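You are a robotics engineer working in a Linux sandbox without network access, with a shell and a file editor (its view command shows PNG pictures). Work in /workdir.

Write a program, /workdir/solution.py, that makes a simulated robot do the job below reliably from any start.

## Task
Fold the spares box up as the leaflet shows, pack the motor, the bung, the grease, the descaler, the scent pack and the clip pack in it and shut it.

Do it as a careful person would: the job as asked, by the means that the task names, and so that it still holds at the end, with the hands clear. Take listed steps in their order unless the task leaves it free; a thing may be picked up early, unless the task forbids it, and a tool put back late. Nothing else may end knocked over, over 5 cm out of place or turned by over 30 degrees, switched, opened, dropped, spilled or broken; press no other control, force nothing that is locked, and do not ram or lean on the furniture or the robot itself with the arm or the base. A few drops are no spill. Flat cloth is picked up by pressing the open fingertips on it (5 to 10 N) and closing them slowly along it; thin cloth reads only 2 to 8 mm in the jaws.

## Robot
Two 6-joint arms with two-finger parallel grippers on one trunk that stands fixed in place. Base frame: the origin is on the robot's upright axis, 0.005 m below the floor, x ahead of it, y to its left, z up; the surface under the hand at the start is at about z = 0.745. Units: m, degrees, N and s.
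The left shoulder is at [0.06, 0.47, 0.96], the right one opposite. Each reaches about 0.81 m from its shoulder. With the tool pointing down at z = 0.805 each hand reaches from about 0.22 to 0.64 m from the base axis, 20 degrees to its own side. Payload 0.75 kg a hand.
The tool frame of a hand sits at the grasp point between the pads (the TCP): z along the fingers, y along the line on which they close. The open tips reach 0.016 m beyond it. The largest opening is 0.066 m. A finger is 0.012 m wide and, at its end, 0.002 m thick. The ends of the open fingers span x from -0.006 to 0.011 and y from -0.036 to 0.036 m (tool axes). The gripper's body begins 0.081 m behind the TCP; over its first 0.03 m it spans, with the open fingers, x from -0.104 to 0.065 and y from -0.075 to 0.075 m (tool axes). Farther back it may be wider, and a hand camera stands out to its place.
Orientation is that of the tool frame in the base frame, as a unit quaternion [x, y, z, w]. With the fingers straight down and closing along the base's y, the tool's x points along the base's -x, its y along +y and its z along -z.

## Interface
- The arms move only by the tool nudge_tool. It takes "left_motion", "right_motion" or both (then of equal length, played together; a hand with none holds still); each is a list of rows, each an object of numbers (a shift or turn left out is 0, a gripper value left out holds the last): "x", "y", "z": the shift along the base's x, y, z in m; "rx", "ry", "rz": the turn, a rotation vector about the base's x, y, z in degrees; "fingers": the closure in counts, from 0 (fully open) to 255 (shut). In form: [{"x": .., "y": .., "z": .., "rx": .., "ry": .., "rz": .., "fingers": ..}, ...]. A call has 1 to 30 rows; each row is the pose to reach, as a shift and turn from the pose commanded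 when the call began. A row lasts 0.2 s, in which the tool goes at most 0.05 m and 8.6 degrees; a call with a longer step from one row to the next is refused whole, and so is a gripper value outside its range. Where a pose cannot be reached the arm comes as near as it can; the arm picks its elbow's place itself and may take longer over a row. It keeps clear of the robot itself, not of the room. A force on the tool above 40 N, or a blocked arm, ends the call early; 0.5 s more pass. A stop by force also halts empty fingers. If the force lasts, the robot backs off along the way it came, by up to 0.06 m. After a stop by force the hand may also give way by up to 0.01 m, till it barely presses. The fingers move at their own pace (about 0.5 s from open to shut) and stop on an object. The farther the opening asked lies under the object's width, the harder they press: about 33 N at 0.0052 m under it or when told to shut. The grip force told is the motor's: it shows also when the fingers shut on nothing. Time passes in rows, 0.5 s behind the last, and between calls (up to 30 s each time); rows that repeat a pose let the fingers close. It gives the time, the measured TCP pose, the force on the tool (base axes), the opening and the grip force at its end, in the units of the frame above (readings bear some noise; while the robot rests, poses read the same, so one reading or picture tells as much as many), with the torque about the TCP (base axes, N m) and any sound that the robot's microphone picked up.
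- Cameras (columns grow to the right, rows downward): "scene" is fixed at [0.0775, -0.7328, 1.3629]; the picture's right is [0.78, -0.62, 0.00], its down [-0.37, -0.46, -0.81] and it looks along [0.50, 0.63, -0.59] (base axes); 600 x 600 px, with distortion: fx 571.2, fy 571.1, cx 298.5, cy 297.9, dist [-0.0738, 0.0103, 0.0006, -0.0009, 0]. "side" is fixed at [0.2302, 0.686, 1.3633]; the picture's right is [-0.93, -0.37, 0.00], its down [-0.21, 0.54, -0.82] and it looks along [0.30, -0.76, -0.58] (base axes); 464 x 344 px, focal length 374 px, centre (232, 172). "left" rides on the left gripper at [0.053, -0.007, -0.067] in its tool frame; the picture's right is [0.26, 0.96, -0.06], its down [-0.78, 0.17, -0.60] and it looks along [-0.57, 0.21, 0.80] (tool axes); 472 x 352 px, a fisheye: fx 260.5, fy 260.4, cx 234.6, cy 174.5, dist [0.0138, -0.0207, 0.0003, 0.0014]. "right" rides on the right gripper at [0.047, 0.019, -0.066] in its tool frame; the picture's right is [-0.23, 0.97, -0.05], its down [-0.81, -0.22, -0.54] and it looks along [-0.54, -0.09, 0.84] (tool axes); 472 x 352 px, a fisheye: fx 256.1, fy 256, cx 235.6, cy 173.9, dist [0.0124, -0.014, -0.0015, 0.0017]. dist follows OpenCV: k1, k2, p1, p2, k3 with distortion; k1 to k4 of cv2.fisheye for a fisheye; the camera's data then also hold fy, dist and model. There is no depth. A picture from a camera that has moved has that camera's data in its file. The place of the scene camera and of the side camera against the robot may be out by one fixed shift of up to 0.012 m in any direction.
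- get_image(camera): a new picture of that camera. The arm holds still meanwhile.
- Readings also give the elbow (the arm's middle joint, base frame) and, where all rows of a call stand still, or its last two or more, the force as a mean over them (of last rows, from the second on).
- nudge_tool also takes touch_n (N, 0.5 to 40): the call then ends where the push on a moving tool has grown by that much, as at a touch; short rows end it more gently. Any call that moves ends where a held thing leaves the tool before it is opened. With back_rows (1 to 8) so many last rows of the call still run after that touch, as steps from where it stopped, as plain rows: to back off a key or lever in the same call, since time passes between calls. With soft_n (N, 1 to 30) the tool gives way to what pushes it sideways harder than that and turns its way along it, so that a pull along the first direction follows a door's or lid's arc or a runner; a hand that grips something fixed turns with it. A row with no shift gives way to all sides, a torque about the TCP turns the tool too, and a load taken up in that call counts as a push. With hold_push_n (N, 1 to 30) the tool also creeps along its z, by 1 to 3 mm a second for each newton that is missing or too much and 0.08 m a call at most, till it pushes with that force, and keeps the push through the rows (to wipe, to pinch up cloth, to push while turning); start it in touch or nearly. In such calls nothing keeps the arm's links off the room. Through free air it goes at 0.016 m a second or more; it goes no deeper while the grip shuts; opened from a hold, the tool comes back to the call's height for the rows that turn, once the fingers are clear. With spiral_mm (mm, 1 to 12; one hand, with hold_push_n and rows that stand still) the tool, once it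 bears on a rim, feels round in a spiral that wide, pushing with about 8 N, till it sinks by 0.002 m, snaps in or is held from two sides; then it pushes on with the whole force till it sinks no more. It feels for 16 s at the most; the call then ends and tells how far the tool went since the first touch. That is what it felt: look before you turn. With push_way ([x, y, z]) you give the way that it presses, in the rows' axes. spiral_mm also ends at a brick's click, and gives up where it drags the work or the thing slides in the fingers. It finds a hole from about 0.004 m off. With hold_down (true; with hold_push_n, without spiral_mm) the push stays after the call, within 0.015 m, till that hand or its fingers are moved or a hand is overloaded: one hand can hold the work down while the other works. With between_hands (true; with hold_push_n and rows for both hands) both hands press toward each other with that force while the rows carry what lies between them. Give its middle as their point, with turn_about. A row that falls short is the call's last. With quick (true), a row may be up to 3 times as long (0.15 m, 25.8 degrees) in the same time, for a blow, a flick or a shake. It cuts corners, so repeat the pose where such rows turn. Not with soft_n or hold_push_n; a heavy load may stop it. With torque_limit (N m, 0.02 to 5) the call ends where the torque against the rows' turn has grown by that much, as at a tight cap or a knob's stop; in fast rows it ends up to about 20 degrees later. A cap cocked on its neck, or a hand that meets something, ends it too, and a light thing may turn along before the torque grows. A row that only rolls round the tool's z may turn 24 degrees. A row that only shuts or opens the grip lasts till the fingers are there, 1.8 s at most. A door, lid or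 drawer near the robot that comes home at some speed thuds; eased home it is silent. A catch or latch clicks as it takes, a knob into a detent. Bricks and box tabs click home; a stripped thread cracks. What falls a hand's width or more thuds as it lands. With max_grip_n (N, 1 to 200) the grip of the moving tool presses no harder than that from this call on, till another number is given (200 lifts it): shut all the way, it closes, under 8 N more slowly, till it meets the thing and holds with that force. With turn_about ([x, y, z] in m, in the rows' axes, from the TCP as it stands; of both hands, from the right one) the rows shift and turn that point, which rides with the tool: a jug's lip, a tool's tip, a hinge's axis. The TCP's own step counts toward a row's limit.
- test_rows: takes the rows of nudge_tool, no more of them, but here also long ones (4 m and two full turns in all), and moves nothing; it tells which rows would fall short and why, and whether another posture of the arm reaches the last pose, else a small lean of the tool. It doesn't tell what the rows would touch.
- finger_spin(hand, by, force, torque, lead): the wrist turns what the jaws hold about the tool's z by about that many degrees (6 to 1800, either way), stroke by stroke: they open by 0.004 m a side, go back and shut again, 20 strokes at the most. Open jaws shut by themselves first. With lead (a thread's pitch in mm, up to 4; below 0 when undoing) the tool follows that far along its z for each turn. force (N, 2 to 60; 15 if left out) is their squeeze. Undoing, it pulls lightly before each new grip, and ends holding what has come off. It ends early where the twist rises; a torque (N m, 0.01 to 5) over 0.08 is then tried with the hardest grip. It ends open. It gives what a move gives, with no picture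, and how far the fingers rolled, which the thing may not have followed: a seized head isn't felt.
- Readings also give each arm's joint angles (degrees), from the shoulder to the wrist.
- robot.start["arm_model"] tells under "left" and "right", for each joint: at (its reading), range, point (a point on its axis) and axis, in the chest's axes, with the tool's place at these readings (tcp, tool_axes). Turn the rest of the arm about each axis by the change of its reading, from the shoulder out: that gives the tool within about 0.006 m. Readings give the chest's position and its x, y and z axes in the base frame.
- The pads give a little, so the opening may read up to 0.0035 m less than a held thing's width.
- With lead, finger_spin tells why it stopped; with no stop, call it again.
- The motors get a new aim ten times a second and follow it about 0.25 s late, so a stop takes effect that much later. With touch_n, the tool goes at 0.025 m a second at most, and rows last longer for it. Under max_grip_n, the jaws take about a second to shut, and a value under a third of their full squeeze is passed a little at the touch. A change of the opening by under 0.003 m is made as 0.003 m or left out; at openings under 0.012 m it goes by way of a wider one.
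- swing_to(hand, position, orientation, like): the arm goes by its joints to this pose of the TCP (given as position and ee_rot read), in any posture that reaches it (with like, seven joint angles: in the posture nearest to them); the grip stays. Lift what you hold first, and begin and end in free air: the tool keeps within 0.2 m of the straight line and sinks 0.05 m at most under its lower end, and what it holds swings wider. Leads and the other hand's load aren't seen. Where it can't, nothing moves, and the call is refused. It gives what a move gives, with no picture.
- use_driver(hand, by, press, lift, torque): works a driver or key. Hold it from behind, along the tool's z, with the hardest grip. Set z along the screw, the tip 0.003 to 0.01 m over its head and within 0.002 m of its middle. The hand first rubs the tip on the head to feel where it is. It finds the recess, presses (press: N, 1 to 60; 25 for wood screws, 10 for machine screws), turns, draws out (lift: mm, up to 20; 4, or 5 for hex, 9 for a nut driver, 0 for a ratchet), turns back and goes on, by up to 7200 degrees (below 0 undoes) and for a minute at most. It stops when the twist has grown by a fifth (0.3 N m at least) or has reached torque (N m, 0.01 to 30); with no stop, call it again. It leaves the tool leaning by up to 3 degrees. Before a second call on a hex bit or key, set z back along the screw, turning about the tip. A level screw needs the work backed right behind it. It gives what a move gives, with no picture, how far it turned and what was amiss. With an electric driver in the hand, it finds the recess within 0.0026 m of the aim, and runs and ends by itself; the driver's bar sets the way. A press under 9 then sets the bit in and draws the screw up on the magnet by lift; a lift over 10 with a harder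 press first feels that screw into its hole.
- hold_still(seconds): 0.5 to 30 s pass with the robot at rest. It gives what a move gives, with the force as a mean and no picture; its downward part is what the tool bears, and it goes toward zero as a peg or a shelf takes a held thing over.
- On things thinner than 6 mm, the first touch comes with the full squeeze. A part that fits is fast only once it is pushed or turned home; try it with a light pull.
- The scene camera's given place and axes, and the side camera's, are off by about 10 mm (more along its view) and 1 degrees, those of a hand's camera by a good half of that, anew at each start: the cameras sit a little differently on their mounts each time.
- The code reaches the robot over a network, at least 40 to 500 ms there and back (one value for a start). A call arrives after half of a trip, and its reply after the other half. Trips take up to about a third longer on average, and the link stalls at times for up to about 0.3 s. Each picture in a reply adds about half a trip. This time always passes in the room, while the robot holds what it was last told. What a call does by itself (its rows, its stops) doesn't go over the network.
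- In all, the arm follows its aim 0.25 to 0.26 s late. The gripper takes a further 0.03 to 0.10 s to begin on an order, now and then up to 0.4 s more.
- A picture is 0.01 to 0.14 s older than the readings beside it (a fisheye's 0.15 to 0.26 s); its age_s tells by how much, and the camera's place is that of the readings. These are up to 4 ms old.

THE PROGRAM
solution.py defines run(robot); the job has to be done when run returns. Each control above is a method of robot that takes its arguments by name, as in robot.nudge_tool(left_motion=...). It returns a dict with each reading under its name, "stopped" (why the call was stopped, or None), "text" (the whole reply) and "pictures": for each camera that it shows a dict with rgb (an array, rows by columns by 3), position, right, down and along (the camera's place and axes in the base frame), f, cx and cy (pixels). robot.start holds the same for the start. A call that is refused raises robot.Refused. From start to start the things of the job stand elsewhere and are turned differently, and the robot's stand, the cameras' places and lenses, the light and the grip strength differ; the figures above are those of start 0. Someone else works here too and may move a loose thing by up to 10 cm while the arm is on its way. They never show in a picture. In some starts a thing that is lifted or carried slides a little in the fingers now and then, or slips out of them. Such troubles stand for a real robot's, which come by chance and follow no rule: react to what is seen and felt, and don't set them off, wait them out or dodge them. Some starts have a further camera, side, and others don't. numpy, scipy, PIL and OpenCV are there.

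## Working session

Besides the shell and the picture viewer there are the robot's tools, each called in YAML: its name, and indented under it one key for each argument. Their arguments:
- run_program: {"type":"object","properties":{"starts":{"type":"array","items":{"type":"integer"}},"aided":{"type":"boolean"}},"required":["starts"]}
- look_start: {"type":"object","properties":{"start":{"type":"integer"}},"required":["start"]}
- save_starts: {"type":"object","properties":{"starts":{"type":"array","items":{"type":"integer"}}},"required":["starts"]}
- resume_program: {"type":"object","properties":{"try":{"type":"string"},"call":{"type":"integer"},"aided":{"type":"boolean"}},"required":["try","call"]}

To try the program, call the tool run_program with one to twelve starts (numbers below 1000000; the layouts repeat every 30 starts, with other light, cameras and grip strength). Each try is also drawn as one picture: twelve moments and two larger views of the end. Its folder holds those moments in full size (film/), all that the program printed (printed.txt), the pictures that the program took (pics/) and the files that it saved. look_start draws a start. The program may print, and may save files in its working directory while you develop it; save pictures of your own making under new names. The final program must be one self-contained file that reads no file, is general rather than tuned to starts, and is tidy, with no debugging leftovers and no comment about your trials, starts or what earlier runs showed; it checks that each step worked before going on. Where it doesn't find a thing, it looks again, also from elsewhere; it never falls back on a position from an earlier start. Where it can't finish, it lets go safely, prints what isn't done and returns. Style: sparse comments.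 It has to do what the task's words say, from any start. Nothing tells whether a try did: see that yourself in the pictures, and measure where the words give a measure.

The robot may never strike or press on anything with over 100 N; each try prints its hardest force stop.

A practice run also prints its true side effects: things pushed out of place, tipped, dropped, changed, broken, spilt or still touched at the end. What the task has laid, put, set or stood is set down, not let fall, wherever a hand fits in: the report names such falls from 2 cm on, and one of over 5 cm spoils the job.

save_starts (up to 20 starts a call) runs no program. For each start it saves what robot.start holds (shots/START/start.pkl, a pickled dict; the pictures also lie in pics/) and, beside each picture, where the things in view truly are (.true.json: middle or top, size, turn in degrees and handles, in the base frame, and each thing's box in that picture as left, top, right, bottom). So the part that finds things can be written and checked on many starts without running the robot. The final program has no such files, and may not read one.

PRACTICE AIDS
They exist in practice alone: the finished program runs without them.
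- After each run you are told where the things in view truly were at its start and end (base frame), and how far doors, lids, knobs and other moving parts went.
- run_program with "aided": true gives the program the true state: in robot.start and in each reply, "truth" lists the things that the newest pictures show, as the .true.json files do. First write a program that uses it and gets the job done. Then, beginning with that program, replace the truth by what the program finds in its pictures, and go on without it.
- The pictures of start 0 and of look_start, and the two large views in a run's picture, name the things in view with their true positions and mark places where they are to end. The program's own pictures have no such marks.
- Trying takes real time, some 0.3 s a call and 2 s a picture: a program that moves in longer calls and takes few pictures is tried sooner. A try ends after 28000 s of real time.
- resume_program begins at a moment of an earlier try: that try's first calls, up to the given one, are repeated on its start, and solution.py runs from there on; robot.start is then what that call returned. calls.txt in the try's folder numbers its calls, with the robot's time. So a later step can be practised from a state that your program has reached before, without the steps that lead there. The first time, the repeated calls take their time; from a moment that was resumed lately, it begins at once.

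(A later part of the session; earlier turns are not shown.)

```bash
cd /workdir && cat src/e_blank.py src/f_plan.py
```

```text
NOMINAL_TABLE = 0.743
ERROR_SPREAD = np.r_[[5 * MM, 5 * MM, 1.5 * MM], np.radians([0.5, 0.5, 1.5, 0.8, 0.8, 3, 3, 3]),
                     [4 * MM] * 3, np.radians([0.3] * 3)]


def redness(rgb):
    return np.log((rgb[..., 0] + 8) / (rgb[..., 1] + 8))


def dark_parts(rgb):
    """The robot's own black parts, a little enlarged."""
    kernel = np.ones((7, 7), np.uint8)
    return cv2.dilate(cv2.morphologyEx((rgb.max(2) < 45).astype(np.uint8), cv2.MORPH_OPEN, kernel), kernel)


def card_threshold(rgb):
    """The redness that parts the card from the table."""
    values = np.clip(redness(rgb)[rgb.max(2) > 50] * 160 + 128, 0, 255).astype(np.uint8)
    level = cv2.threshold(values.reshape(1, -1), 0, 255, cv2.THRESH_OTSU)[0]
    return float(np.clip((level - 128) / 160, -0.15, 0.2))


def spot_blank(picture, level=NOMINAL_TABLE, cell=5 * MM):
    """Rough pose of the flat blank in one picture, and a score for it."""
    rgb = blur(picture.rgb, 0.8)
    limit = card_threshold(rgb)
    xs, ys = np.arange(-0.1, 1.0, cell), np.arange(-0.7, 0.7, cell)
    grid = np.stack([*np.meshgrid(xs, ys), np.full((len(ys), len(xs)), level)], -1)
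    card = (redness(rgb) > limit) & (rgb[..., 0] > 1.08 * rgb[..., 2])
    vote = (np.where(card, 1, np.where(redness(rgb) < limit, -1, -0.5)) * (dark_parts(rgb) == 0)).astype(np.float32)
    top = sample(vote, picture.project(grid)) * (apply(inv(picture.pose), grid)[..., 2] > 0.05)
    half = int(0.37 / cell)
    shape = np.zeros((2 * half + 1,) * 2, np.uint8)
    for panel in PANELS.values():
        cv2.fillPoly(shape, [np.round(panel[3] / cell + half).astype(np.int32)], 1)
    band = np.ones((9, 9), np.uint8)
    template = (2.0 * shape - cv2.dilate(shape, band) - 0.7 * cv2.erode(shape, band)).astype(np.float32)
    best = (-1, None)
    for yaw in range(-180, 180, 4):
        rotated = cv2.warpAffine(template, cv2.getRotationMatrix2D((half, half), -yaw, 1), template.shape)
        _, score, _, (i, j) = cv2.minMaxLoc(cv2.matchTemplate(top.astype(np.float32), rotated, cv2.TM_CCORR))
        if score > best[0]:
            best = score, frame(rot(EZ, yaw), [xs[i + half], ys[j + half], level])
    return best[1], best[0] / np.abs(template).sum()


def image_normals(picture, points, normals, tangents, pose):
    uv = picture.project(points, pose)
    along = unit(picture.project(points + tangents * MM, pose) - uv)
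    across = np.column_stack([along[:, 1], -along[:, 0]])
    return uv, across * np.sign(((picture.project(points + normals * MM, pose) - uv) * across).sum(1))[:, None]


def peaks(scores, allowed, offsets):
    """Per row the strongest allowed peak: its place and its height."""
    rows = np.arange(len(scores))
    crest = np.zeros_like(allowed)
    crest[:, 1:-1] = (scores[:, 1:-1] >= scores[:, :-2]) & (scores[:, 1:-1] > scores[:, 2:])
    rated = np.where(allowed & crest, scores, 0)
    k = np.clip(rated.argmax(1), 1, scores.shape[1] - 2)
    a, b, c = scores[rows, k - 1], scores[rows, k], scores[rows, k + 1]
    part = np.clip(0.5 * (a - c) / np.minimum(a - 2 * b + c, -1e-6), -1, 1)
    return offsets[k] + part * (offsets[1] - offsets[0]), rated[rows, k]


def fit_blank(picture, view, reach=30):
    """Camera pose in the frame of the flat blank and its weight matrix, or None."""
    points, normals = OUTLINE
    rgb = blur(picture.rgb, 0.8)
    red, limit = redness(rgb), card_threshold(rgb)
    strength, dark = rgb @ np.float32([1, -0.7, 0]), dark_parts(rgb).astype(np.float32)
    for span in [r for r in (45, 30, 20, 12, 7, 4, 3) if r <= reach]:
        uv, across = image_normals(picture, points, normals, np.cross(normals, EZ), view)
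        offsets = np.arange(-span - 3, span + 3.01, 0.5)
        lines = uv[:, None] + across[:, None] * offsets[:, None]
        profile, colour = sample(strength, lines), sample(red, lines)
        allowed = ((colour[:, :-12] > limit) & (colour[:, 12:] < colour[:, :-12] - 0.1)
                   & (sample(dark, lines)[:, 6:-6] < 0.5) & picture.inside(lines[:, 6:-6], 5))
        moved, height = peaks(profile[:, 4:-8] - profile[:, 8:-4], allowed, offsets[6:-6])
        found = height > 6
        if found.sum() < 40:
            return None
        seen = (uv + across * moved[:, None])[found]
        fit = least_squares(lambda x: ((picture.project(points[found], view @ twist(x)) - seen) * across[found]).sum(1),
                            np.zeros(6), loss="cauchy", f_scale=max(0.5, span / 6), x_scale=[MM] * 3 + [0.004] * 3,
                            max_nfev=15)
        view = view @ twist(fit.x)
    close = np.abs(fit.fun) < 1
    expected = (picture.inside(uv, 5) & (sample(dark, uv) < 0.5)).sum()
    if close.sum() < max(60, 0.55 * expected):
        return None
    spread = 0.7 ** 2 * np.linalg.inv(fit.jac[close].T @ fit.jac[close]) + np.diag([0.25 * MM] * 3 + [0.001] * 3) ** 2
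    return view, np.linalg.cholesky(np.linalg.inv(spread)).T


def calibrate(arms, box, sightings):
    """Fit the arms' errors and the blank's pose to (picture, view, weight) sightings."""
    size = len(ERROR_SPREAD)

    def placed(x):
        return box @ frame(rot(EZ, x[-1]), x[-4:-1] * 0.01)

    def misses(x):
        errors = {arm: x[i * size:(i + 1) * size] * ERROR_SPREAD for i, arm in enumerate(arms)}
        lenses = {arm: arm.lens(errors[arm]) for arm in arms}
        bases = {arm: inv(placed(x)) @ arm.base(errors[arm]) for arm in arms}
        rows = []
        for picture, view, weight in sightings:
            arm = picture.arm
            D = inv(view) @ bases[arm] @ chain(arm.hand, picture.q + errors[arm][5:11])[0] @ lenses[arm]
            rows.append(weight @ np.r_[D[:3, 3], (D[[2, 0, 1], [1, 2, 0]] - D[[1, 2, 0], [2, 0, 1]]) / 2])
        return np.array(rows)

    x = np.concatenate([arm.errors / ERROR_SPREAD for arm in arms] + [np.zeros(4)])
    trust = np.ones((len(sightings), 1))
    for turn in range(5):
        now = misses(x)
        if turn > 1:
            trust = 1 / np.sqrt(1 + (now ** 2).mean(1, keepdims=True) / 6)
        slopes = np.array([((misses(x + 1e-4 * e) - now) * trust).ravel() / 1e-4 for e in np.eye(len(x))]).T
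        x = x - np.linalg.lstsq(np.vstack([slopes, np.eye(len(x))[:-4]]), np.r_[(now * trust).ravel(), x[:-4]],
                                rcond=None)[0]
    for i, arm in enumerate(arms):
        arm.errors = x[i * size:(i + 1) * size] * ERROR_SPREAD
    return placed(x), np.sqrt((misses(x) ** 2).mean(1))
FINGER_BALLS = np.array([
    (0, 1, 14, 1), (6, 1, 14, 1), (-1, 3, 7, 2.5), (7, 3, 7, 2.5), (-3, 4, -1, 3.5), (8, 4, -1, 3.5),
    (-6, 6, -10, 5), (9, 6, -10, 5), (-10, 9, -21, 6.5), (12, 9, -21, 6.5), (-14, 11, -33, 8), (15, 11, -33, 8),
    (-20, 14, -47, 9), (21, 14, -47, 9), (-10, 16, -63, 13), (10, 16, -63, 13)]) * MM
BODY_BALLS = np.array(
    [(x, y, -85, 16) for x in (-9, 9) for y in (-62, -37, -12, 12, 37, 62)]
    + [(52, -12, -78, 13), (52, 12, -78, 13), (32, 0, -82, 14), (-92, -10, -112, 20), (-92, 10, -112, 20),
       (-60, 0, -121, 18), (-15, 0, -115, 30), (0, 0, -155, 32), (0, 0, -200, 42)]) * MM
FOREARM_BALLS = np.linspace(0, 0.85, 6)
COMFORT = np.r_[np.tile(5 * MM - 0.08 * FINGER_BALLS[:, 2], 2), [12 * MM] * (len(BODY_BALLS) + len(FOREARM_BALLS))]
STAND_FRONT, STAND_TOP = 0.183, 0.86


def hand_balls(opening):
    finger = FINGER_BALLS + [0, opening / 2, 0, 0]
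    return np.vstack([finger, finger * [1, -1, 1, 1], BODY_BALLS])


def finger_edges(finger, opening):
    """Tip corners and edge directions of the finger on the +y or -y side, or of both as one (0)."""
    flanks = [(finger, 0, 0.087), (finger, 2 * MM, 0.4)] if finger else [(-1, 2 * MM, 0.4), (1, 2 * MM, 0.4)]
    corners = [(TIP[0] + x * 5 * MM, s * (opening / 2 + y), 16 * MM) for x in (-1, 1) for s, y, _ in flanks]
    return np.array(corners), np.array([(0.35 * x, s * slope, -1) for x in (-1, 1) for s, _, slope in flanks])


def arm_balls(arm, route, opening):
    """Centres (..., balls, 3) and radii of spheres that cover the hand and the forearm."""
    balls = hand_balls(opening)
    tool, points, _ = chain(arm.hand, np.asarray(route) + arm.errors[5:11])
    forearm = points[..., 2:3, :] + FOREARM_BALLS[:, None] * (points[..., 3:4, :] - points[..., 2:3, :])
    centres = np.concatenate([apply(tool, balls[:, :3]), forearm, apply(tool, arm.load[:, :3])], -2)
    return apply(arm.base(arm.errors), centres), np.r_[balls[:, 3], [0.04] * len(FOREARM_BALLS), arm.load[:, 3]]


def block_distance(points, low, high, rounded=False):
    d = np.maximum(low - points, points - high)
    if rounded:
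        d[..., 0], d[..., 1] = np.hypot(points[..., 0], points[..., 1]) - high[0], -1
    outside = np.maximum(d, 0)
    return (np.sqrt(np.einsum("...i,...i", outside, outside))
            + np.minimum(np.maximum(np.maximum(d[..., 0], d[..., 1]), d[..., 2]), 0))


class Thing:
    """A block or a disc that stands on the origin of its pose."""

    def __init__(self, name, pose, size, rounded):
        self.name, self.pose, self.size, self.rounded = name, pose, np.array(size), rounded
        self.cell = None

    def block(self):
        return self.pose, self.size * [-0.5, -0.5, 0], self.size * [0.5, 0.5, 1], self.rounded

    def balls(self):
        radius = self.size.min() / 2
        return np.array([(*(self.size / 2 - radius) * [x, y, 0] + EZ * radius, radius)
                         for x in (-1, 0, 1) for y in (-1, 1)])


class Scene:
    """What is known of the table and the things on it."""

    def __init__(self):
        self.box = None
        self.angles = dict.fromkeys(PANELS, 0.0)
        self.table = NOMINAL_TABLE
        self.blocks = {"leaflet": (frame(rot(EY, 15), [0.58, 0, NOMINAL_TABLE]), [0, -0.5, 0], [0.3, 0.5, 0.32])}
        self.things = []
        self.inland = None

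    def crease(self, name, angles=None):
        """Frame of a panel's crease: x out along the unfolded panel, y its inner normal, z the axis."""
        parent = panel_frames({**self.angles, **(angles or {})})[PANELS[name][0]]
        return self.box @ parent @ CREASES[name]

    def gaps(self, centres, radii, angles=None, touched=(), finger=0, ignored=(), only=None):
        """Distance of each sphere from the nearest obstacle; the finger may meet what is touched."""
        blocks = {"table": (np.eye(4), [-9, -9, 0], [9, 9, self.table]),
                  "stand": (np.eye(4), [-1, -1, 0], [STAND_FRONT, 1, STAND_TOP]), **self.blocks}
        if self.box is not None:
            frames = panel_frames({**self.angles, **(angles or {})})
            blocks.update({name: (self.box @ frames[name], *SLABS[name]) for name in PANELS})
        exempt = np.zeros(len(radii))
        exempt[len(FINGER_BALLS) * (finger < 0):len(FINGER_BALLS) * (2 - (finger > 0))] = 1
        nearest = np.ones(centres.shape[:-1])
        blocks.update({thing: thing.block() for thing in self.things})
        for name in set(blocks if only is None else only) - set(ignored):
            pose, *shape = blocks[name]
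            distance = block_distance(apply(inv(pose), centres.reshape(-1, 3)), *shape).reshape(nearest.shape)
            nearest = np.minimum(nearest, distance + exempt * (name in touched))
        return nearest - radii


def ball_gaps(centres, radii, others, other_radii):
    other_radii = np.broadcast_to(other_radii, others.shape[:-1]).ravel()
    others = others.reshape(-1, 3)
    squares = (centres ** 2).sum(-1)[..., None] + (others ** 2).sum(-1) - 2 * centres @ others.T
    return (np.sqrt(np.maximum(squares, 0)) - other_radii).min(-1) - radii


def joint_line(arm, a, b, step=0.02, turn=5.5):
    if a[4] * b[4] < 0:
        # The wrist goes through its straight posture with the other joints at rest.
        across = np.tile(a + (b - a) * a[4] / (a[4] - b[4]), (4, 1))
        across[:, 4] = np.radians(np.linspace(-10, 10, 4)) * np.sign(b[4])
        return [*joint_line(arm, a, across[0]), *across[1:], *joint_line(arm, across[-1], b)]
    move = np.abs(b - a)
    count = int(np.ceil(max(np.degrees(move).max() / turn, apart(arm.tool(a), arm.tool(b))[0] / step, 1)))
    while True:
        line = np.linspace(a, b, count + 1)
        poses = chain(arm.hand, line)[0]
        excess = (np.transpose(apart(poses[:-1], poses[1:])) / [1.4 * step, 1.15 * turn]).max()
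        if excess <= 1:
            return line[1:]
        count = int(np.ceil(count * excess))


class Mover(Rig):
    """Moves through free air that keep clear of the scene and of the other arm."""

    def __init__(self, robot):
        super().__init__(robot)
        self.scene = Scene()
        self.random = np.random.default_rng(0)

    def clearance(self, arm, route, opening):
        balls, other = arm_balls(arm, route, opening), self.other(arm)
        return np.minimum(self.scene.gaps(*balls),
                          ball_gaps(*balls, *arm_balls(other, other.q, other.opening)) - 8 * MM).min(-1)

    def reachable(self, arm, point):
        """The orientations with which the fingertips can be brought to a point."""
        return ORIENTATIONS[posture_margin(*arm.solve(frame(ORIENTATIONS, point - ORIENTATIONS @ TIP))) > -0.4]

    def choose(self, arm, paths, merit, opening, states=None, touched=(), finger=0, avoid=None, floor=-np.inf):
        """Index and score of the best of many paths (paths, steps, 4, 4); states are the folds at each step."""
        def bonus(margin):
            return np.where(margin > 0, -2 * (1 - np.minimum(margin, 1)) ** 2, -np.inf)

        q, spare = arm.solve(paths, arm.solve(paths[:, paths.shape[1] // 2])[0][:, None])
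        scores = merit + bonus(posture_margin(q, spare).min(1)) - 0.1 * (q[..., 3] ** 2).max(1)
        order = np.argsort(-scores)
        best = None, floor
        for first in range(0, min(len(order), 4000), 100):
            batch = order[first:first + 100]
            batch = batch[scores[batch] > best[1]]
            room = np.ones(len(batch))
            for k in range(paths.shape[1]):
                if len(batch):
                    balls = arm_balls(arm, q[batch, k], np.broadcast_to(opening, paths.shape[1])[k])
                    gaps = self.scene.gaps(*balls, states and states[k], touched, finger)
                    if avoid:
                        gaps = np.minimum(gaps, (ball_gaps(*balls, *avoid) - 12 * MM) * COMFORT / (25 * MM))
                    room = np.minimum(room, (gaps / COMFORT).min(1))
                    batch, room = (v[scores[batch] + bonus(room) > best[1]] for v in (batch, room))
            if len(batch):
                rated = scores[batch] + bonus(room)
                best = batch[rated.argmax()], rated.max()
        return best

    def _detours(self, arm, goal):
        def moved(q, up, back):
            T = arm.tool(q)
            wrist = T[:3, 3] - T[:3, 2] * WRIST - arm.shoulder
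            shifted = wrist + EZ * up - unit(wrist * [1, 1, 0]) * back
            shifted *= min(1, 0.595 / np.linalg.norm(shifted))
            raised = arm.solve(frame(T[:3, :3], T[:3, 3] + shifted - wrist), q)[0]
            return raised if posture_margin(raised, 1) > 0 else np.r_[raised[:3], q[3:]]

        yield []
        for up, back in ((0.03, 0), (0.07, 0), (0.07, 0.06), (0.12, 0.03), (0.12, 0.12), (0.2, 0.06), (0.2, 0.18)):
            yield [moved(goal, up, back)]
            yield [moved(arm.q, up, back)]
            yield [moved(arm.q, up, back), moved(goal, up, back)]
        for _ in range(150):
            ends = [moved(q, *self.random.uniform(0, [0.2, 0.15])) for q in (arm.q, goal)]
            for q in ends:
                q[0] += self.random.normal(0, 0.12)
            middle = moved(sum(ends) / 2, *self.random.uniform(0, [0.1, 0.15]))
            yield [ends[0], middle, ends[1]]

    def plan(self, arm, goal, opening, margin=0.018):
        ends = self.clearance(arm, [arm.q, goal], opening)
        places = [arm.tool(q)[:3, 3] for q in (arm.q, goal)]
        best = (-1, None)
        for vias in self._detours(arm, goal):
            if any(posture_margin(q, 1) < -0.3 for q in vias):
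                continue
            stops = [arm.q] + vias + [goal]
            route = [q for a, b in zip(stops, stops[1:]) for q in joint_line(arm, a, b)]
            path = arm.tool(np.array(route))[:, :3, 3]
            needed = np.min([np.full(len(route), margin)] + [gap - 3 * MM + 0.2 * np.linalg.norm(path - p, axis=1)
                                                             for gap, p in zip(ends, places)], 0)
            slack = (self.clearance(arm, route, opening) - needed).min()
            if slack > best[0]:
                best = slack, route
            if slack >= 0:
                break
        if best[0] < -0.01:
            raise Trouble("no clear way for the %s arm" % arm.hand)
        return best[1]

    def travel(self, arm, T, opening=None, exact=False, near=None):
        goal, spare = arm.solve(T, near)
        if posture_margin(goal, spare) < -0.3:
            raise Trouble("a place is out of the %s arm's reach" % arm.hand)
        opening = arm.asked if opening is None else opening
        route = [arm.q] + self.plan(arm, goal, max(opening, arm.opening))
        self.send({arm: arm.aims(route[1:] + route[-1:] * 2)}, None if opening == arm.asked else {arm: [opening]})
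        arm.learn_lag((route[-1] - route[max(0, len(route) - 4)]) * arm.way > np.radians(0.7))
        if exact:
            self.settle(arm, T)

    def park(self, arm):
        T = frame(aim(-EZ, rot(EZ, -30 * SIDE[arm.hand]) @ -EX), [0.34, SIDE[arm.hand] * 0.42, 0.98])
        if apart(arm.tool(), T)[0] > 0.03:
            self.travel(arm, T)
```

```bash
cd /workdir && cat src/g_survey.py src/h_things.py
```

```text
TABLE_GRID = Grid((0.1, -0.8), (1.0, 0.8), 3 * MM)
LEAFLET_WIDTH, LEAFLET_HEIGHT, LEAFLET_LEAN = 0.42, 0.3, 18
TINT_WEIGHTS = np.float32([1, 1, 0.25])


def bearing(arm, point):
    d = point - arm.shoulder
    return np.degrees(np.arctan2(d[1], d[0]))


def tints(picture):
    """Per pixel the logarithms of red over green, of blue over green, and of the brightness."""
    return np.log(blur(picture.rgb, 0.8) + 4) @ np.float32([[1, 0, 1 / 3], [-1, -1, 1 / 3], [0, 1, 1 / 3]])


def unlike(tint, other, weights=TINT_WEIGHTS):
    return np.linalg.norm((tint - other) * weights, axis=-1)


def behind_stand(eye, ways):
    """Whether the robot's stand cuts off these downward lines of sight."""
    return eye[..., 0] + ways[..., 0] * np.maximum(eye[..., 2] - STAND_TOP, 0) / np.maximum(-ways[..., 2], 1e-3) < STAND_FRONT


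def mosaic(pictures, images, points):
    """The mean of the images at points on the table, in favour of near and steep views, and its weight."""
    total, weights = 0, 1e-6
    for picture, image in zip(pictures, images):
        uv, ways = picture.project(points), points - picture.pose[:3, 3]
        clear = (sample(picture.clear, uv) > 0.99) & ~behind_stand(picture.pose[:3, 3], ways)
        weight = (clear * ways[..., 2] ** 4 / (ways ** 2).sum(-1) ** 3)[..., None]
        total, weights = total + weight * sample(image, uv), weights + weight
    return (total / weights).astype(np.float32), weights[..., 0]


def rectangle_depth(cells, points):
    """How far the points lie within the rectangle that the cells fill, though with gaps."""
    axes = rot(EZ, cv2.minAreaRect(np.float32(cells))[2])[:2, :2]
    cells, points, depths = cells @ axes, points @ axes, []
    for k, sign in ((0, 1), (0, -1), (1, 1), (1, -1)):
        strips = ((cells[:, 1 - k] - cells[:, 1 - k].min()) / 0.02).astype(int)
        depths.append(np.percentile(ndimage.maximum(sign * cells[:, k], strips, np.unique(strips)), 80) - sign * points[..., k])
    return np.min(depths, 0)


class Surveyor(Mover):
    """Finds the blank, calibrates the arms and cameras on it, and maps the table."""

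    def find_blank(self, pictures):
        for box, _, picture in sorted(((*spot_blank(p), p) for p in pictures), key=lambda s: -s[1]):
            if fit_blank(picture, inv(box) @ picture.pose, 20):
                self.scene.box = box
                return
        raise Trouble("the flat box was not found")

    def calibration_views(self, arm, count):
        """Varied postures from which the hand camera sees much of the blank's outline."""
        lens, options = Picture(self.robot.start["pictures"][arm.hand]), []
        outline = apply(self.scene.box, OUTLINE[0])
        for _ in range(6000):
            target = apply(self.scene.box, [0, 0.06, 0]) + self.random.normal(0, [0.04, 0.07, 0])
            R = pointing(bearing(arm, target) + self.random.uniform(-80, 80), self.random.uniform(0, 55),
                         self.random.uniform(-180, 180))
            sight = R @ unit([-0.72, 0, 0.7])
            if sight[2] > -0.5:
                continue
            eye = target + sight * self.random.uniform(0.17, 0.3) / sight[2]
            T = frame(R, eye - R @ arm.mount[:3, 3])
            q, spare = arm.solve(T)
            if posture_margin(q, spare) < 0.4 or abs(q[3]) > 1.5 or T[2, 3] < self.scene.table + 0.1:
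                continue
            uv = lens.project(outline, T @ arm.mount)
            free = lens.inside(uv, 15) & ((uv[:, 1] < 0.8 * lens.c[1]) | (abs(uv[:, 0] - lens.c[0]) < lens.w / 6))
            if (free & ~behind_stand(eye, outline - eye)).sum() > 140 and self.clearance(arm, [q], MAX_OPENING)[0] > 0.05:
                options.append(q)
            if len(options) >= 80:
                break
        if len(options) < count:
            raise Trouble("the box cannot be viewed")
        options, scale = np.array(options), np.array([2, 2, 2, 1, 1.5, 0.6])
        chosen = [options[np.argmax([arm.tool(q)[2, 3] - arm.tool(q)[2, 2] * 0.2 for q in options])]]
        while len(chosen) < count:
            chosen.append(options[np.min([np.linalg.norm((options - q) * scale, axis=1) for q in chosen], 0).argmax()])
        views = [chosen.pop(0)]
        while chosen:
            views.append(chosen.pop(int(np.argmin([np.abs(q - views[-1]).max() for q in chosen]))))
        return views

    def calibrate_arms(self):
        """Find the arms' errors and the table's height; gives the pictures that were taken."""
        sightings, pictures, arms = [], [], list(self.arms.values())
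        for arm in arms:
            self.park(self.other(arm))
            own = 0
            for q in self.calibration_views(arm, 11):
                self.travel(arm, arm.tool(q), MAX_OPENING)
                picture = self.look(arm)
                pictures.append(picture)
                fit = fit_blank(picture, inv(self.scene.box) @ picture.pose, 20) if own else None
                fit = fit or fit_blank(picture, inv(spot_blank(picture)[0]) @ picture.pose)
                fit = fit or fit_blank(picture, inv(self.scene.box) @ picture.pose, 45)
                if fit:
                    sightings.append((picture, *fit))
                    own += 1
                    if own in (1, 3, 6):
                        self.scene.box = calibrate(arms, self.scene.box, sightings)[0]
            if own < 7:
                raise Trouble("the %s camera did not make out the flat box" % arm.hand)
        self.scene.box, misses = calibrate(arms, self.scene.box, sightings)
        if np.sort(misses)[-3] > 3 or max(abs(arm.errors / ERROR_SPREAD).max() for arm in arms) > 4.5:
            raise Trouble("the views of the flat box do not agree")
        self.scene.table = self.scene.box[2, 3] - HALF_CARD * MM
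        for picture in pictures:
            picture.pose = picture.arm.tool(picture.q) @ picture.arm.lens()
        return pictures

    def view(self, arm, target, distance, merit=lambda sights: -4 * sights[:, 2]):
        """A picture of the target from about that far; merit rates the lines of sight."""
        eye = arm.lens()[:3, 3]
        sights = ORIENTATIONS @ unit(TIP + 0.008 * EZ - eye)
        R, sights = ORIENTATIONS[sights[:, 2] < -0.5], sights[sights[:, 2] < -0.5]
        R, sights, spans = np.tile(R, (2, 1, 1)), np.tile(sights, (2, 1)), np.repeat([1, 1.25], len(R))
        eyes = target - sights * distance * spans[:, None]
        poses = frame(R, eyes - R @ eye)
        q, spare = arm.solve(poses)
        scores = (merit(sights) - 2.5 * spans - 0.5 * np.abs((q - arm.q) * [2, 2, 2, 1, 1, 1]).max(1) - 0.15 * q[:, 3] ** 2
                  - 100 * (posture_margin(q, spare) < 0.4) - 30 * np.maximum(0, STAND_FRONT - eyes[:, 0]))
        best = np.argsort(-scores)[:300]
        i = best[np.argmax(scores[best] + 100 * np.minimum(self.clearance(arm, q[best], MAX_OPENING), 0.05))]
        self.travel(arm, poses[i], MAX_OPENING)
        return self.look(arm)

    def overview(self):
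        pictures = []
        for arm in reversed(self.arms.values()):
            self.park(self.other(arm))
            for spot in np.array([(0.6, 0.12), (0.6, 0.42), (0.36, 0.42)]) + self.random.normal(0, 0.015, (3, 2)):
                pictures.append(self.view(arm, np.append(spot * [1, SIDE[arm.hand]], self.scene.table), 0.33))
        return pictures

    def learn_colours(self, arm, pictures):
        """How card and table look to this hand's camera, and which of its pixels the open fingers hide."""
        images, tones = [tints(p) for p in pictures], []
        for out in (-0.012, 0.015):
            points = apply(self.scene.box, OUTLINE[0] + out * OUTLINE[1])
            points = points[points[:, 0] > np.percentile(points[:, 0], 40)]
            seen = np.vstack([sample(image, p.project(points)) for p, image in zip(pictures, images)])
            tones.append(np.median(seen[seen[:, 2] > np.percentile(seen[:, 2], 80) - 0.5], 0))
        arm.card, arm.table = tones
        shown = np.sum([np.min([unlike(image, tone, [1, 1, 0.2]) for tone in tones], 0) < 0.1 for image in images], 0)
        dark = np.median([image[..., 2] for image in images], 0) < arm.card[2] - 0.35
        hidden = patches(grown(grown((shown == 0) & dark, -1), 3), 400)
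        arm.clear = patches(~grown(hidden, 3), hidden.size / 4)

    def develop(self, picture):
        """Add the tints, and the pixels that no arm hides."""
        picture.tint, picture.clear = tints(picture), picture.arm.clear.astype(np.float32)
        centres, radii = arm_balls(self.other(picture.arm), *picture.other)
        local = apply(inv(picture.pose), centres)
        sizes = picture.f[0] * np.arctan((radii + 8 * MM) / np.linalg.norm(local, axis=1)) * 1.15
        for uv, size in zip(picture.pixels(local)[local[:, 2] > 0], sizes[local[:, 2] > 0]):
            cv2.circle(picture.clear, (int(uv[0]), int(uv[1])), int(size) + 1, 0, -1)
        return picture

    def map_table(self, pictures):
        """Find the table's outline and the leaflet that stands on it."""
        grid = TABLE_GRID
        top, weight = mosaic(pictures, [p.tint - p.arm.table for p in pictures], grid.points(self.scene.table))
        green = (unlike(top, 0, [1, 1, 0.1]) < 0.14) & (weight > 0.02)
        green = patches(grown(grown(green, -2), 2), 4000)
        if not green.any():
            raise Trouble("the table was not made out")
        self.scene.inland = rectangle_depth(grid.xy[green], grid.xy)
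        white = (~green & (top[..., 2] > 0.15) & (self.scene.inland > 0)).astype(np.float32)
        white[self.scene.gaps(grid.points(self.scene.table), np.zeros(1), only=PANELS) < 5 * MM] = 0
        patch, best = Grid((-0.27, -0.27), (0.271, 0.271), grid.cell), (0.5, None)
        for yaw in range(-40, 41, 2):
            x, y = np.moveaxis(patch.xy @ rot(EZ, yaw)[:2, :2], -1, 0)
            foot, around = ((x > -m) & (x < 0.05) & (abs(y) < LEAFLET_WIDTH / 2 + m) for m in (0, 0.03))
            around &= ~foot
            scores = cv2.filter2D(white, -1, foot / foot.sum() - around / around.sum())
            if scores.max() > best[0]:
                best = scores.max(), flat(*grid.xy.reshape(-1, 2)[scores.argmax()], self.scene.table, yaw)
        if best[1] is not None:
            half = LEAFLET_WIDTH / 2 + 0.01
            self.scene.blocks = {"leaflet": (best[1] @ frame(rot(EY, LEAFLET_LEAN)), [-0.004, -half, 0],
                                             [0.35, half, LEAFLET_HEIGHT])}
# name: (usual size of the part to grip, round or not, tint against the card's, spread of that tint)
KINDS = {
    "motor": ((48, 48, 21), True, (-0.1, 0.08, 0), (0.12, 0.12, 0.3)),
    "bung": ((36, 36, 22), True, (-0.14, 0.2, -1.1), (0.1, 0.1, 0.3)),
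    "grease": ((43, 43, 23), True, (0.02, -0.45, 0), (0.1, 0.22, 0.25)),
    "descaler": ((62, 40, 22), False, (-0.65, 0.28, -0.05), (0.2, 0.1, 0.2)),
    "scent pack": ((59, 36, 26), False, (-0.18, 0.14, 0.3), (0.08, 0.08, 0.17)),
    "clip pack": ((52, 36, 18), False, (0.8, -0.2, -0.5), (0.25, 0.2, 0.3)),
}
THING_LEVEL = 17 * MM


def box_mask(picture, scene):
    """The pixels that the box covers."""
    mask, frames = np.zeros((picture.h, picture.w), np.uint8), panel_frames(scene.angles)
    for name, (_, _, _, outline) in PANELS.items():
        rim = np.linspace(outline, np.roll(outline, -1, 0), 6, endpoint=False, axis=1).reshape(-1, 2)
        uv = picture.project(apply(scene.box @ frames[name], np.insert(rim, 2, 0, 1)))
        cv2.fillPoly(mask, [np.round(uv).astype(np.int32)], 1)
    return mask


def strangeness(picture, scene):
    """Per pixel, how unlike the table and the box it is; then its tint."""
    arm, tint = picture.arm, picture.tint
    plain = ((unlike(tint, arm.table) < 0.2) * picture.clear)[::4, ::4, None]
    local = (blur(tint[::4, ::4] * plain, 7) + 0.01 * arm.table) / (blur(plain, 7)[..., None] + 0.01)
    strange = unlike(tint, cv2.resize(local, (picture.w, picture.h)))
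    shaded = arm.card + np.clip(tint[..., 2:] - arm.card[2], -0.6, 0.1) * np.float32([-0.3, 0.35, 1])
    strange = np.where(grown(box_mask(picture, scene), 3), np.minimum(strange, unlike(tint, shaded)), strange)
    return np.dstack([np.minimum(strange, 1), tint - arm.card]).astype(np.float32)


def match_shape(name, strange, grid, lean):
    """The best place for a kind of thing on a map that is seen along lean, and the cells that it covers."""
    size, rounded = np.array(KINDS[name][0]) * MM, KINDS[name][1]
    half = int(0.055 / grid.cell)
    corners = turned(2, np.arange(24) * np.pi / 12)[:, :2, 0] if rounded else np.array([(1, 1), (1, -1), (-1, -1), (-1, 1)])
    levels = np.array([size[2] * 0.7 * (name == "motor"), size[2]]) - THING_LEVEL
    votes = strange + 0.4 * blur(strange, 0.006 / grid.cell) - 0.68

    def rated(yaw, scale):
        rim = corners * size[:2] * scale / 2 @ rot(EZ, -yaw)[:2, :2] + np.multiply.outer(levels, lean)[:, None]
        fine = hull_mask((6 * half + 3,) * 2, rim.reshape(-1, 2) * 3 / grid.cell + 3 * half + 1)
        shape = cv2.resize(fine.astype(np.float32), (2 * half + 1,) * 2, interpolation=cv2.INTER_AREA)
        scores = cv2.filter2D(votes, -1, shape)
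        return scores.max(), yaw, scale, np.unravel_index(scores.argmax(), scores.shape), rim.reshape(-1, 2)

    yaws = [0] if rounded else max(rated(yaw, 1)[:2] for yaw in range(0, 180, 12))[1] + np.arange(-6, 7, 2)
    _, yaw, scale, at, rim = max((rated(yaw, scale) for yaw in yaws for scale in (0.94, 1, 1.06)), key=lambda r: r[0])
    return Thing(name, flat(*grid.xy[at], 0, yaw), size * [scale, scale, 1], rounded), hull_mask(grid.shape, grid.pixels(grid.xy[at] + rim))


def spot_things(names, top, grid, allowed, lean):
    """Those of the named things that a map of strangeness, tints and what was seen shows."""
    strange, radius = np.clip(top[..., 0] / 0.1 - 1, 0, 1) * top[..., 4], round(0.066 / grid.cell)
    blobs = blur(strange, 0.014 / grid.cell) - 0.8 * blur(strange, 0.035 / grid.cell)
    crests = np.argwhere((blobs == ndimage.maximum_filter(blobs, radius)) & (blobs > 0.18) & allowed)
    found = []
    for j, i in sorted(crests, key=lambda c: -blobs[tuple(c)])[:12]:
        patch = Grid(grid.xy[j, i] - radius * grid.cell, grid.xy[j, i] + (radius + 0.5) * grid.cell, grid.cell)
        near = np.dstack([sample(layer.copy(), grid.pixels(patch.xy)) for layer in np.moveaxis(top, 2, 0)])
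        out, seen = np.linalg.norm(patch.xy - grid.xy[j, i], axis=-1), near[..., 4] > 0.9
        level = max(0.13, 0.55 * np.median(near[out < 0.014, 0]))
        own = np.where(seen, np.clip(1.5 * near[..., 0] / level - 1, 0, 1), 0.4) * np.clip(5.5 - out / 0.011, 0, 1)
        found.append([])
        for name in names:
            thing, shape = match_shape(name, own.astype(np.float32), patch, lean)
            core, ring = grown(shape, -round(0.005 / grid.cell)) & seen, grown(shape, round(0.012 / grid.cell)) & ~shape
            off = (np.median(near[core, 1:4], 0) - KINDS[name][2]) / KINDS[name][3] if core.any() else np.full(3, 9)
            thing.score, thing.shown = own[shape].mean() - own[ring].mean() - 0.03 * off @ off, seen[shape].mean()
            found[-1].append(thing)
    if not found:
        return []
    rows, columns = linear_sum_assignment([[max(t.score, 0.2) for t in row] for row in found], maximize=True)
    return [found[r][c] for r, c in zip(rows, columns) if found[r][c].score > 0.2]


class Finder(Surveyor):
    """Finds the things that are to be packed."""

    def spot(self, names, pictures, grid, lean=(0, 0)):
        scene = self.scene
        points = grid.points(scene.table + THING_LEVEL)
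        top, weight = mosaic(pictures, [strangeness(p, scene) for p in pictures], points)
        seen = (weight > 0.05) & (TABLE_GRID.read(scene.inland, grid.xy + np.multiply(lean, THING_LEVEL)) > 5 * MM)
        known = list(scene.blocks) + [thing for thing in scene.things if thing.name not in names]
        allowed = scene.gaps(points, np.zeros(1), only=known) > 5 * MM
        things = spot_things(names, np.dstack([top, seen]), grid, allowed, lean)
        for thing in things:
            on_card = scene.gaps(thing.pose[None, :3, 3] + EZ * scene.box[2, 3], np.zeros(1), only=PANELS)[0] < 0
            thing.pose[2, 3] = scene.table + 2 * HALF_CARD * MM * on_card
        return things

    def find_things(self, pictures):
        """Find the things that are not yet packed, with more pictures as long as one is missing."""
        packed = [thing for thing in self.scene.things if thing.cell]
        names = [name for name in KINDS if name not in [thing.name for thing in packed]]
        for _ in range(3):
            self.scene.things = packed + self.spot(names, pictures, TABLE_GRID)
            if len(self.scene.things) == len(KINDS):
                return
            pictures = [self.develop(p) for p in self.overview()]
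            for arm in self.arms.values():
                self.park(self.other(arm))
                pictures.append(self.develop(self.view(arm, np.array([0.38, SIDE[arm.hand] * 0.12, self.scene.table]), 0.3)))

    def check_thing(self, arm, thing):
        """Look closely at a thing and note where it is; false if it is not there or not wholly in view."""
        for _ in range(2):
            centre = thing.pose[:3, 3] + EZ * THING_LEVEL
            picture = self.develop(self.view(arm, centre, 0.2, lambda sights: -8 * sights[:, 2]))
            way = centre - picture.pose[:3, 3]
            names = [t.name for t in self.scene.things if t is thing or not t.cell and apart(t.pose, thing.pose)[0] < 0.16]
            seen = self.spot(names, [picture], Grid(centre[:2] - 0.15, centre[:2] + 0.15, 1.5 * MM), -way[:2] / way[2])
            seen = [t for t in seen if t.name == thing.name]
            if not seen:
                return False
            moved = apart(seen[0].pose, thing.pose)[0]
            thing.pose, thing.size = seen[0].pose, seen[0].size
            if moved < 0.025 and seen[0].shown > 0.8:
                return True
        return False

    def survey(self, pictures):
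        self.find_blank(pictures)
        pictures = self.calibrate_arms() + self.overview()
        for arm in self.arms.values():
            self.learn_colours(arm, [p for p in pictures if p.arm is arm])
        self.map_table([self.develop(p) for p in pictures])
        self.find_things(pictures)
```

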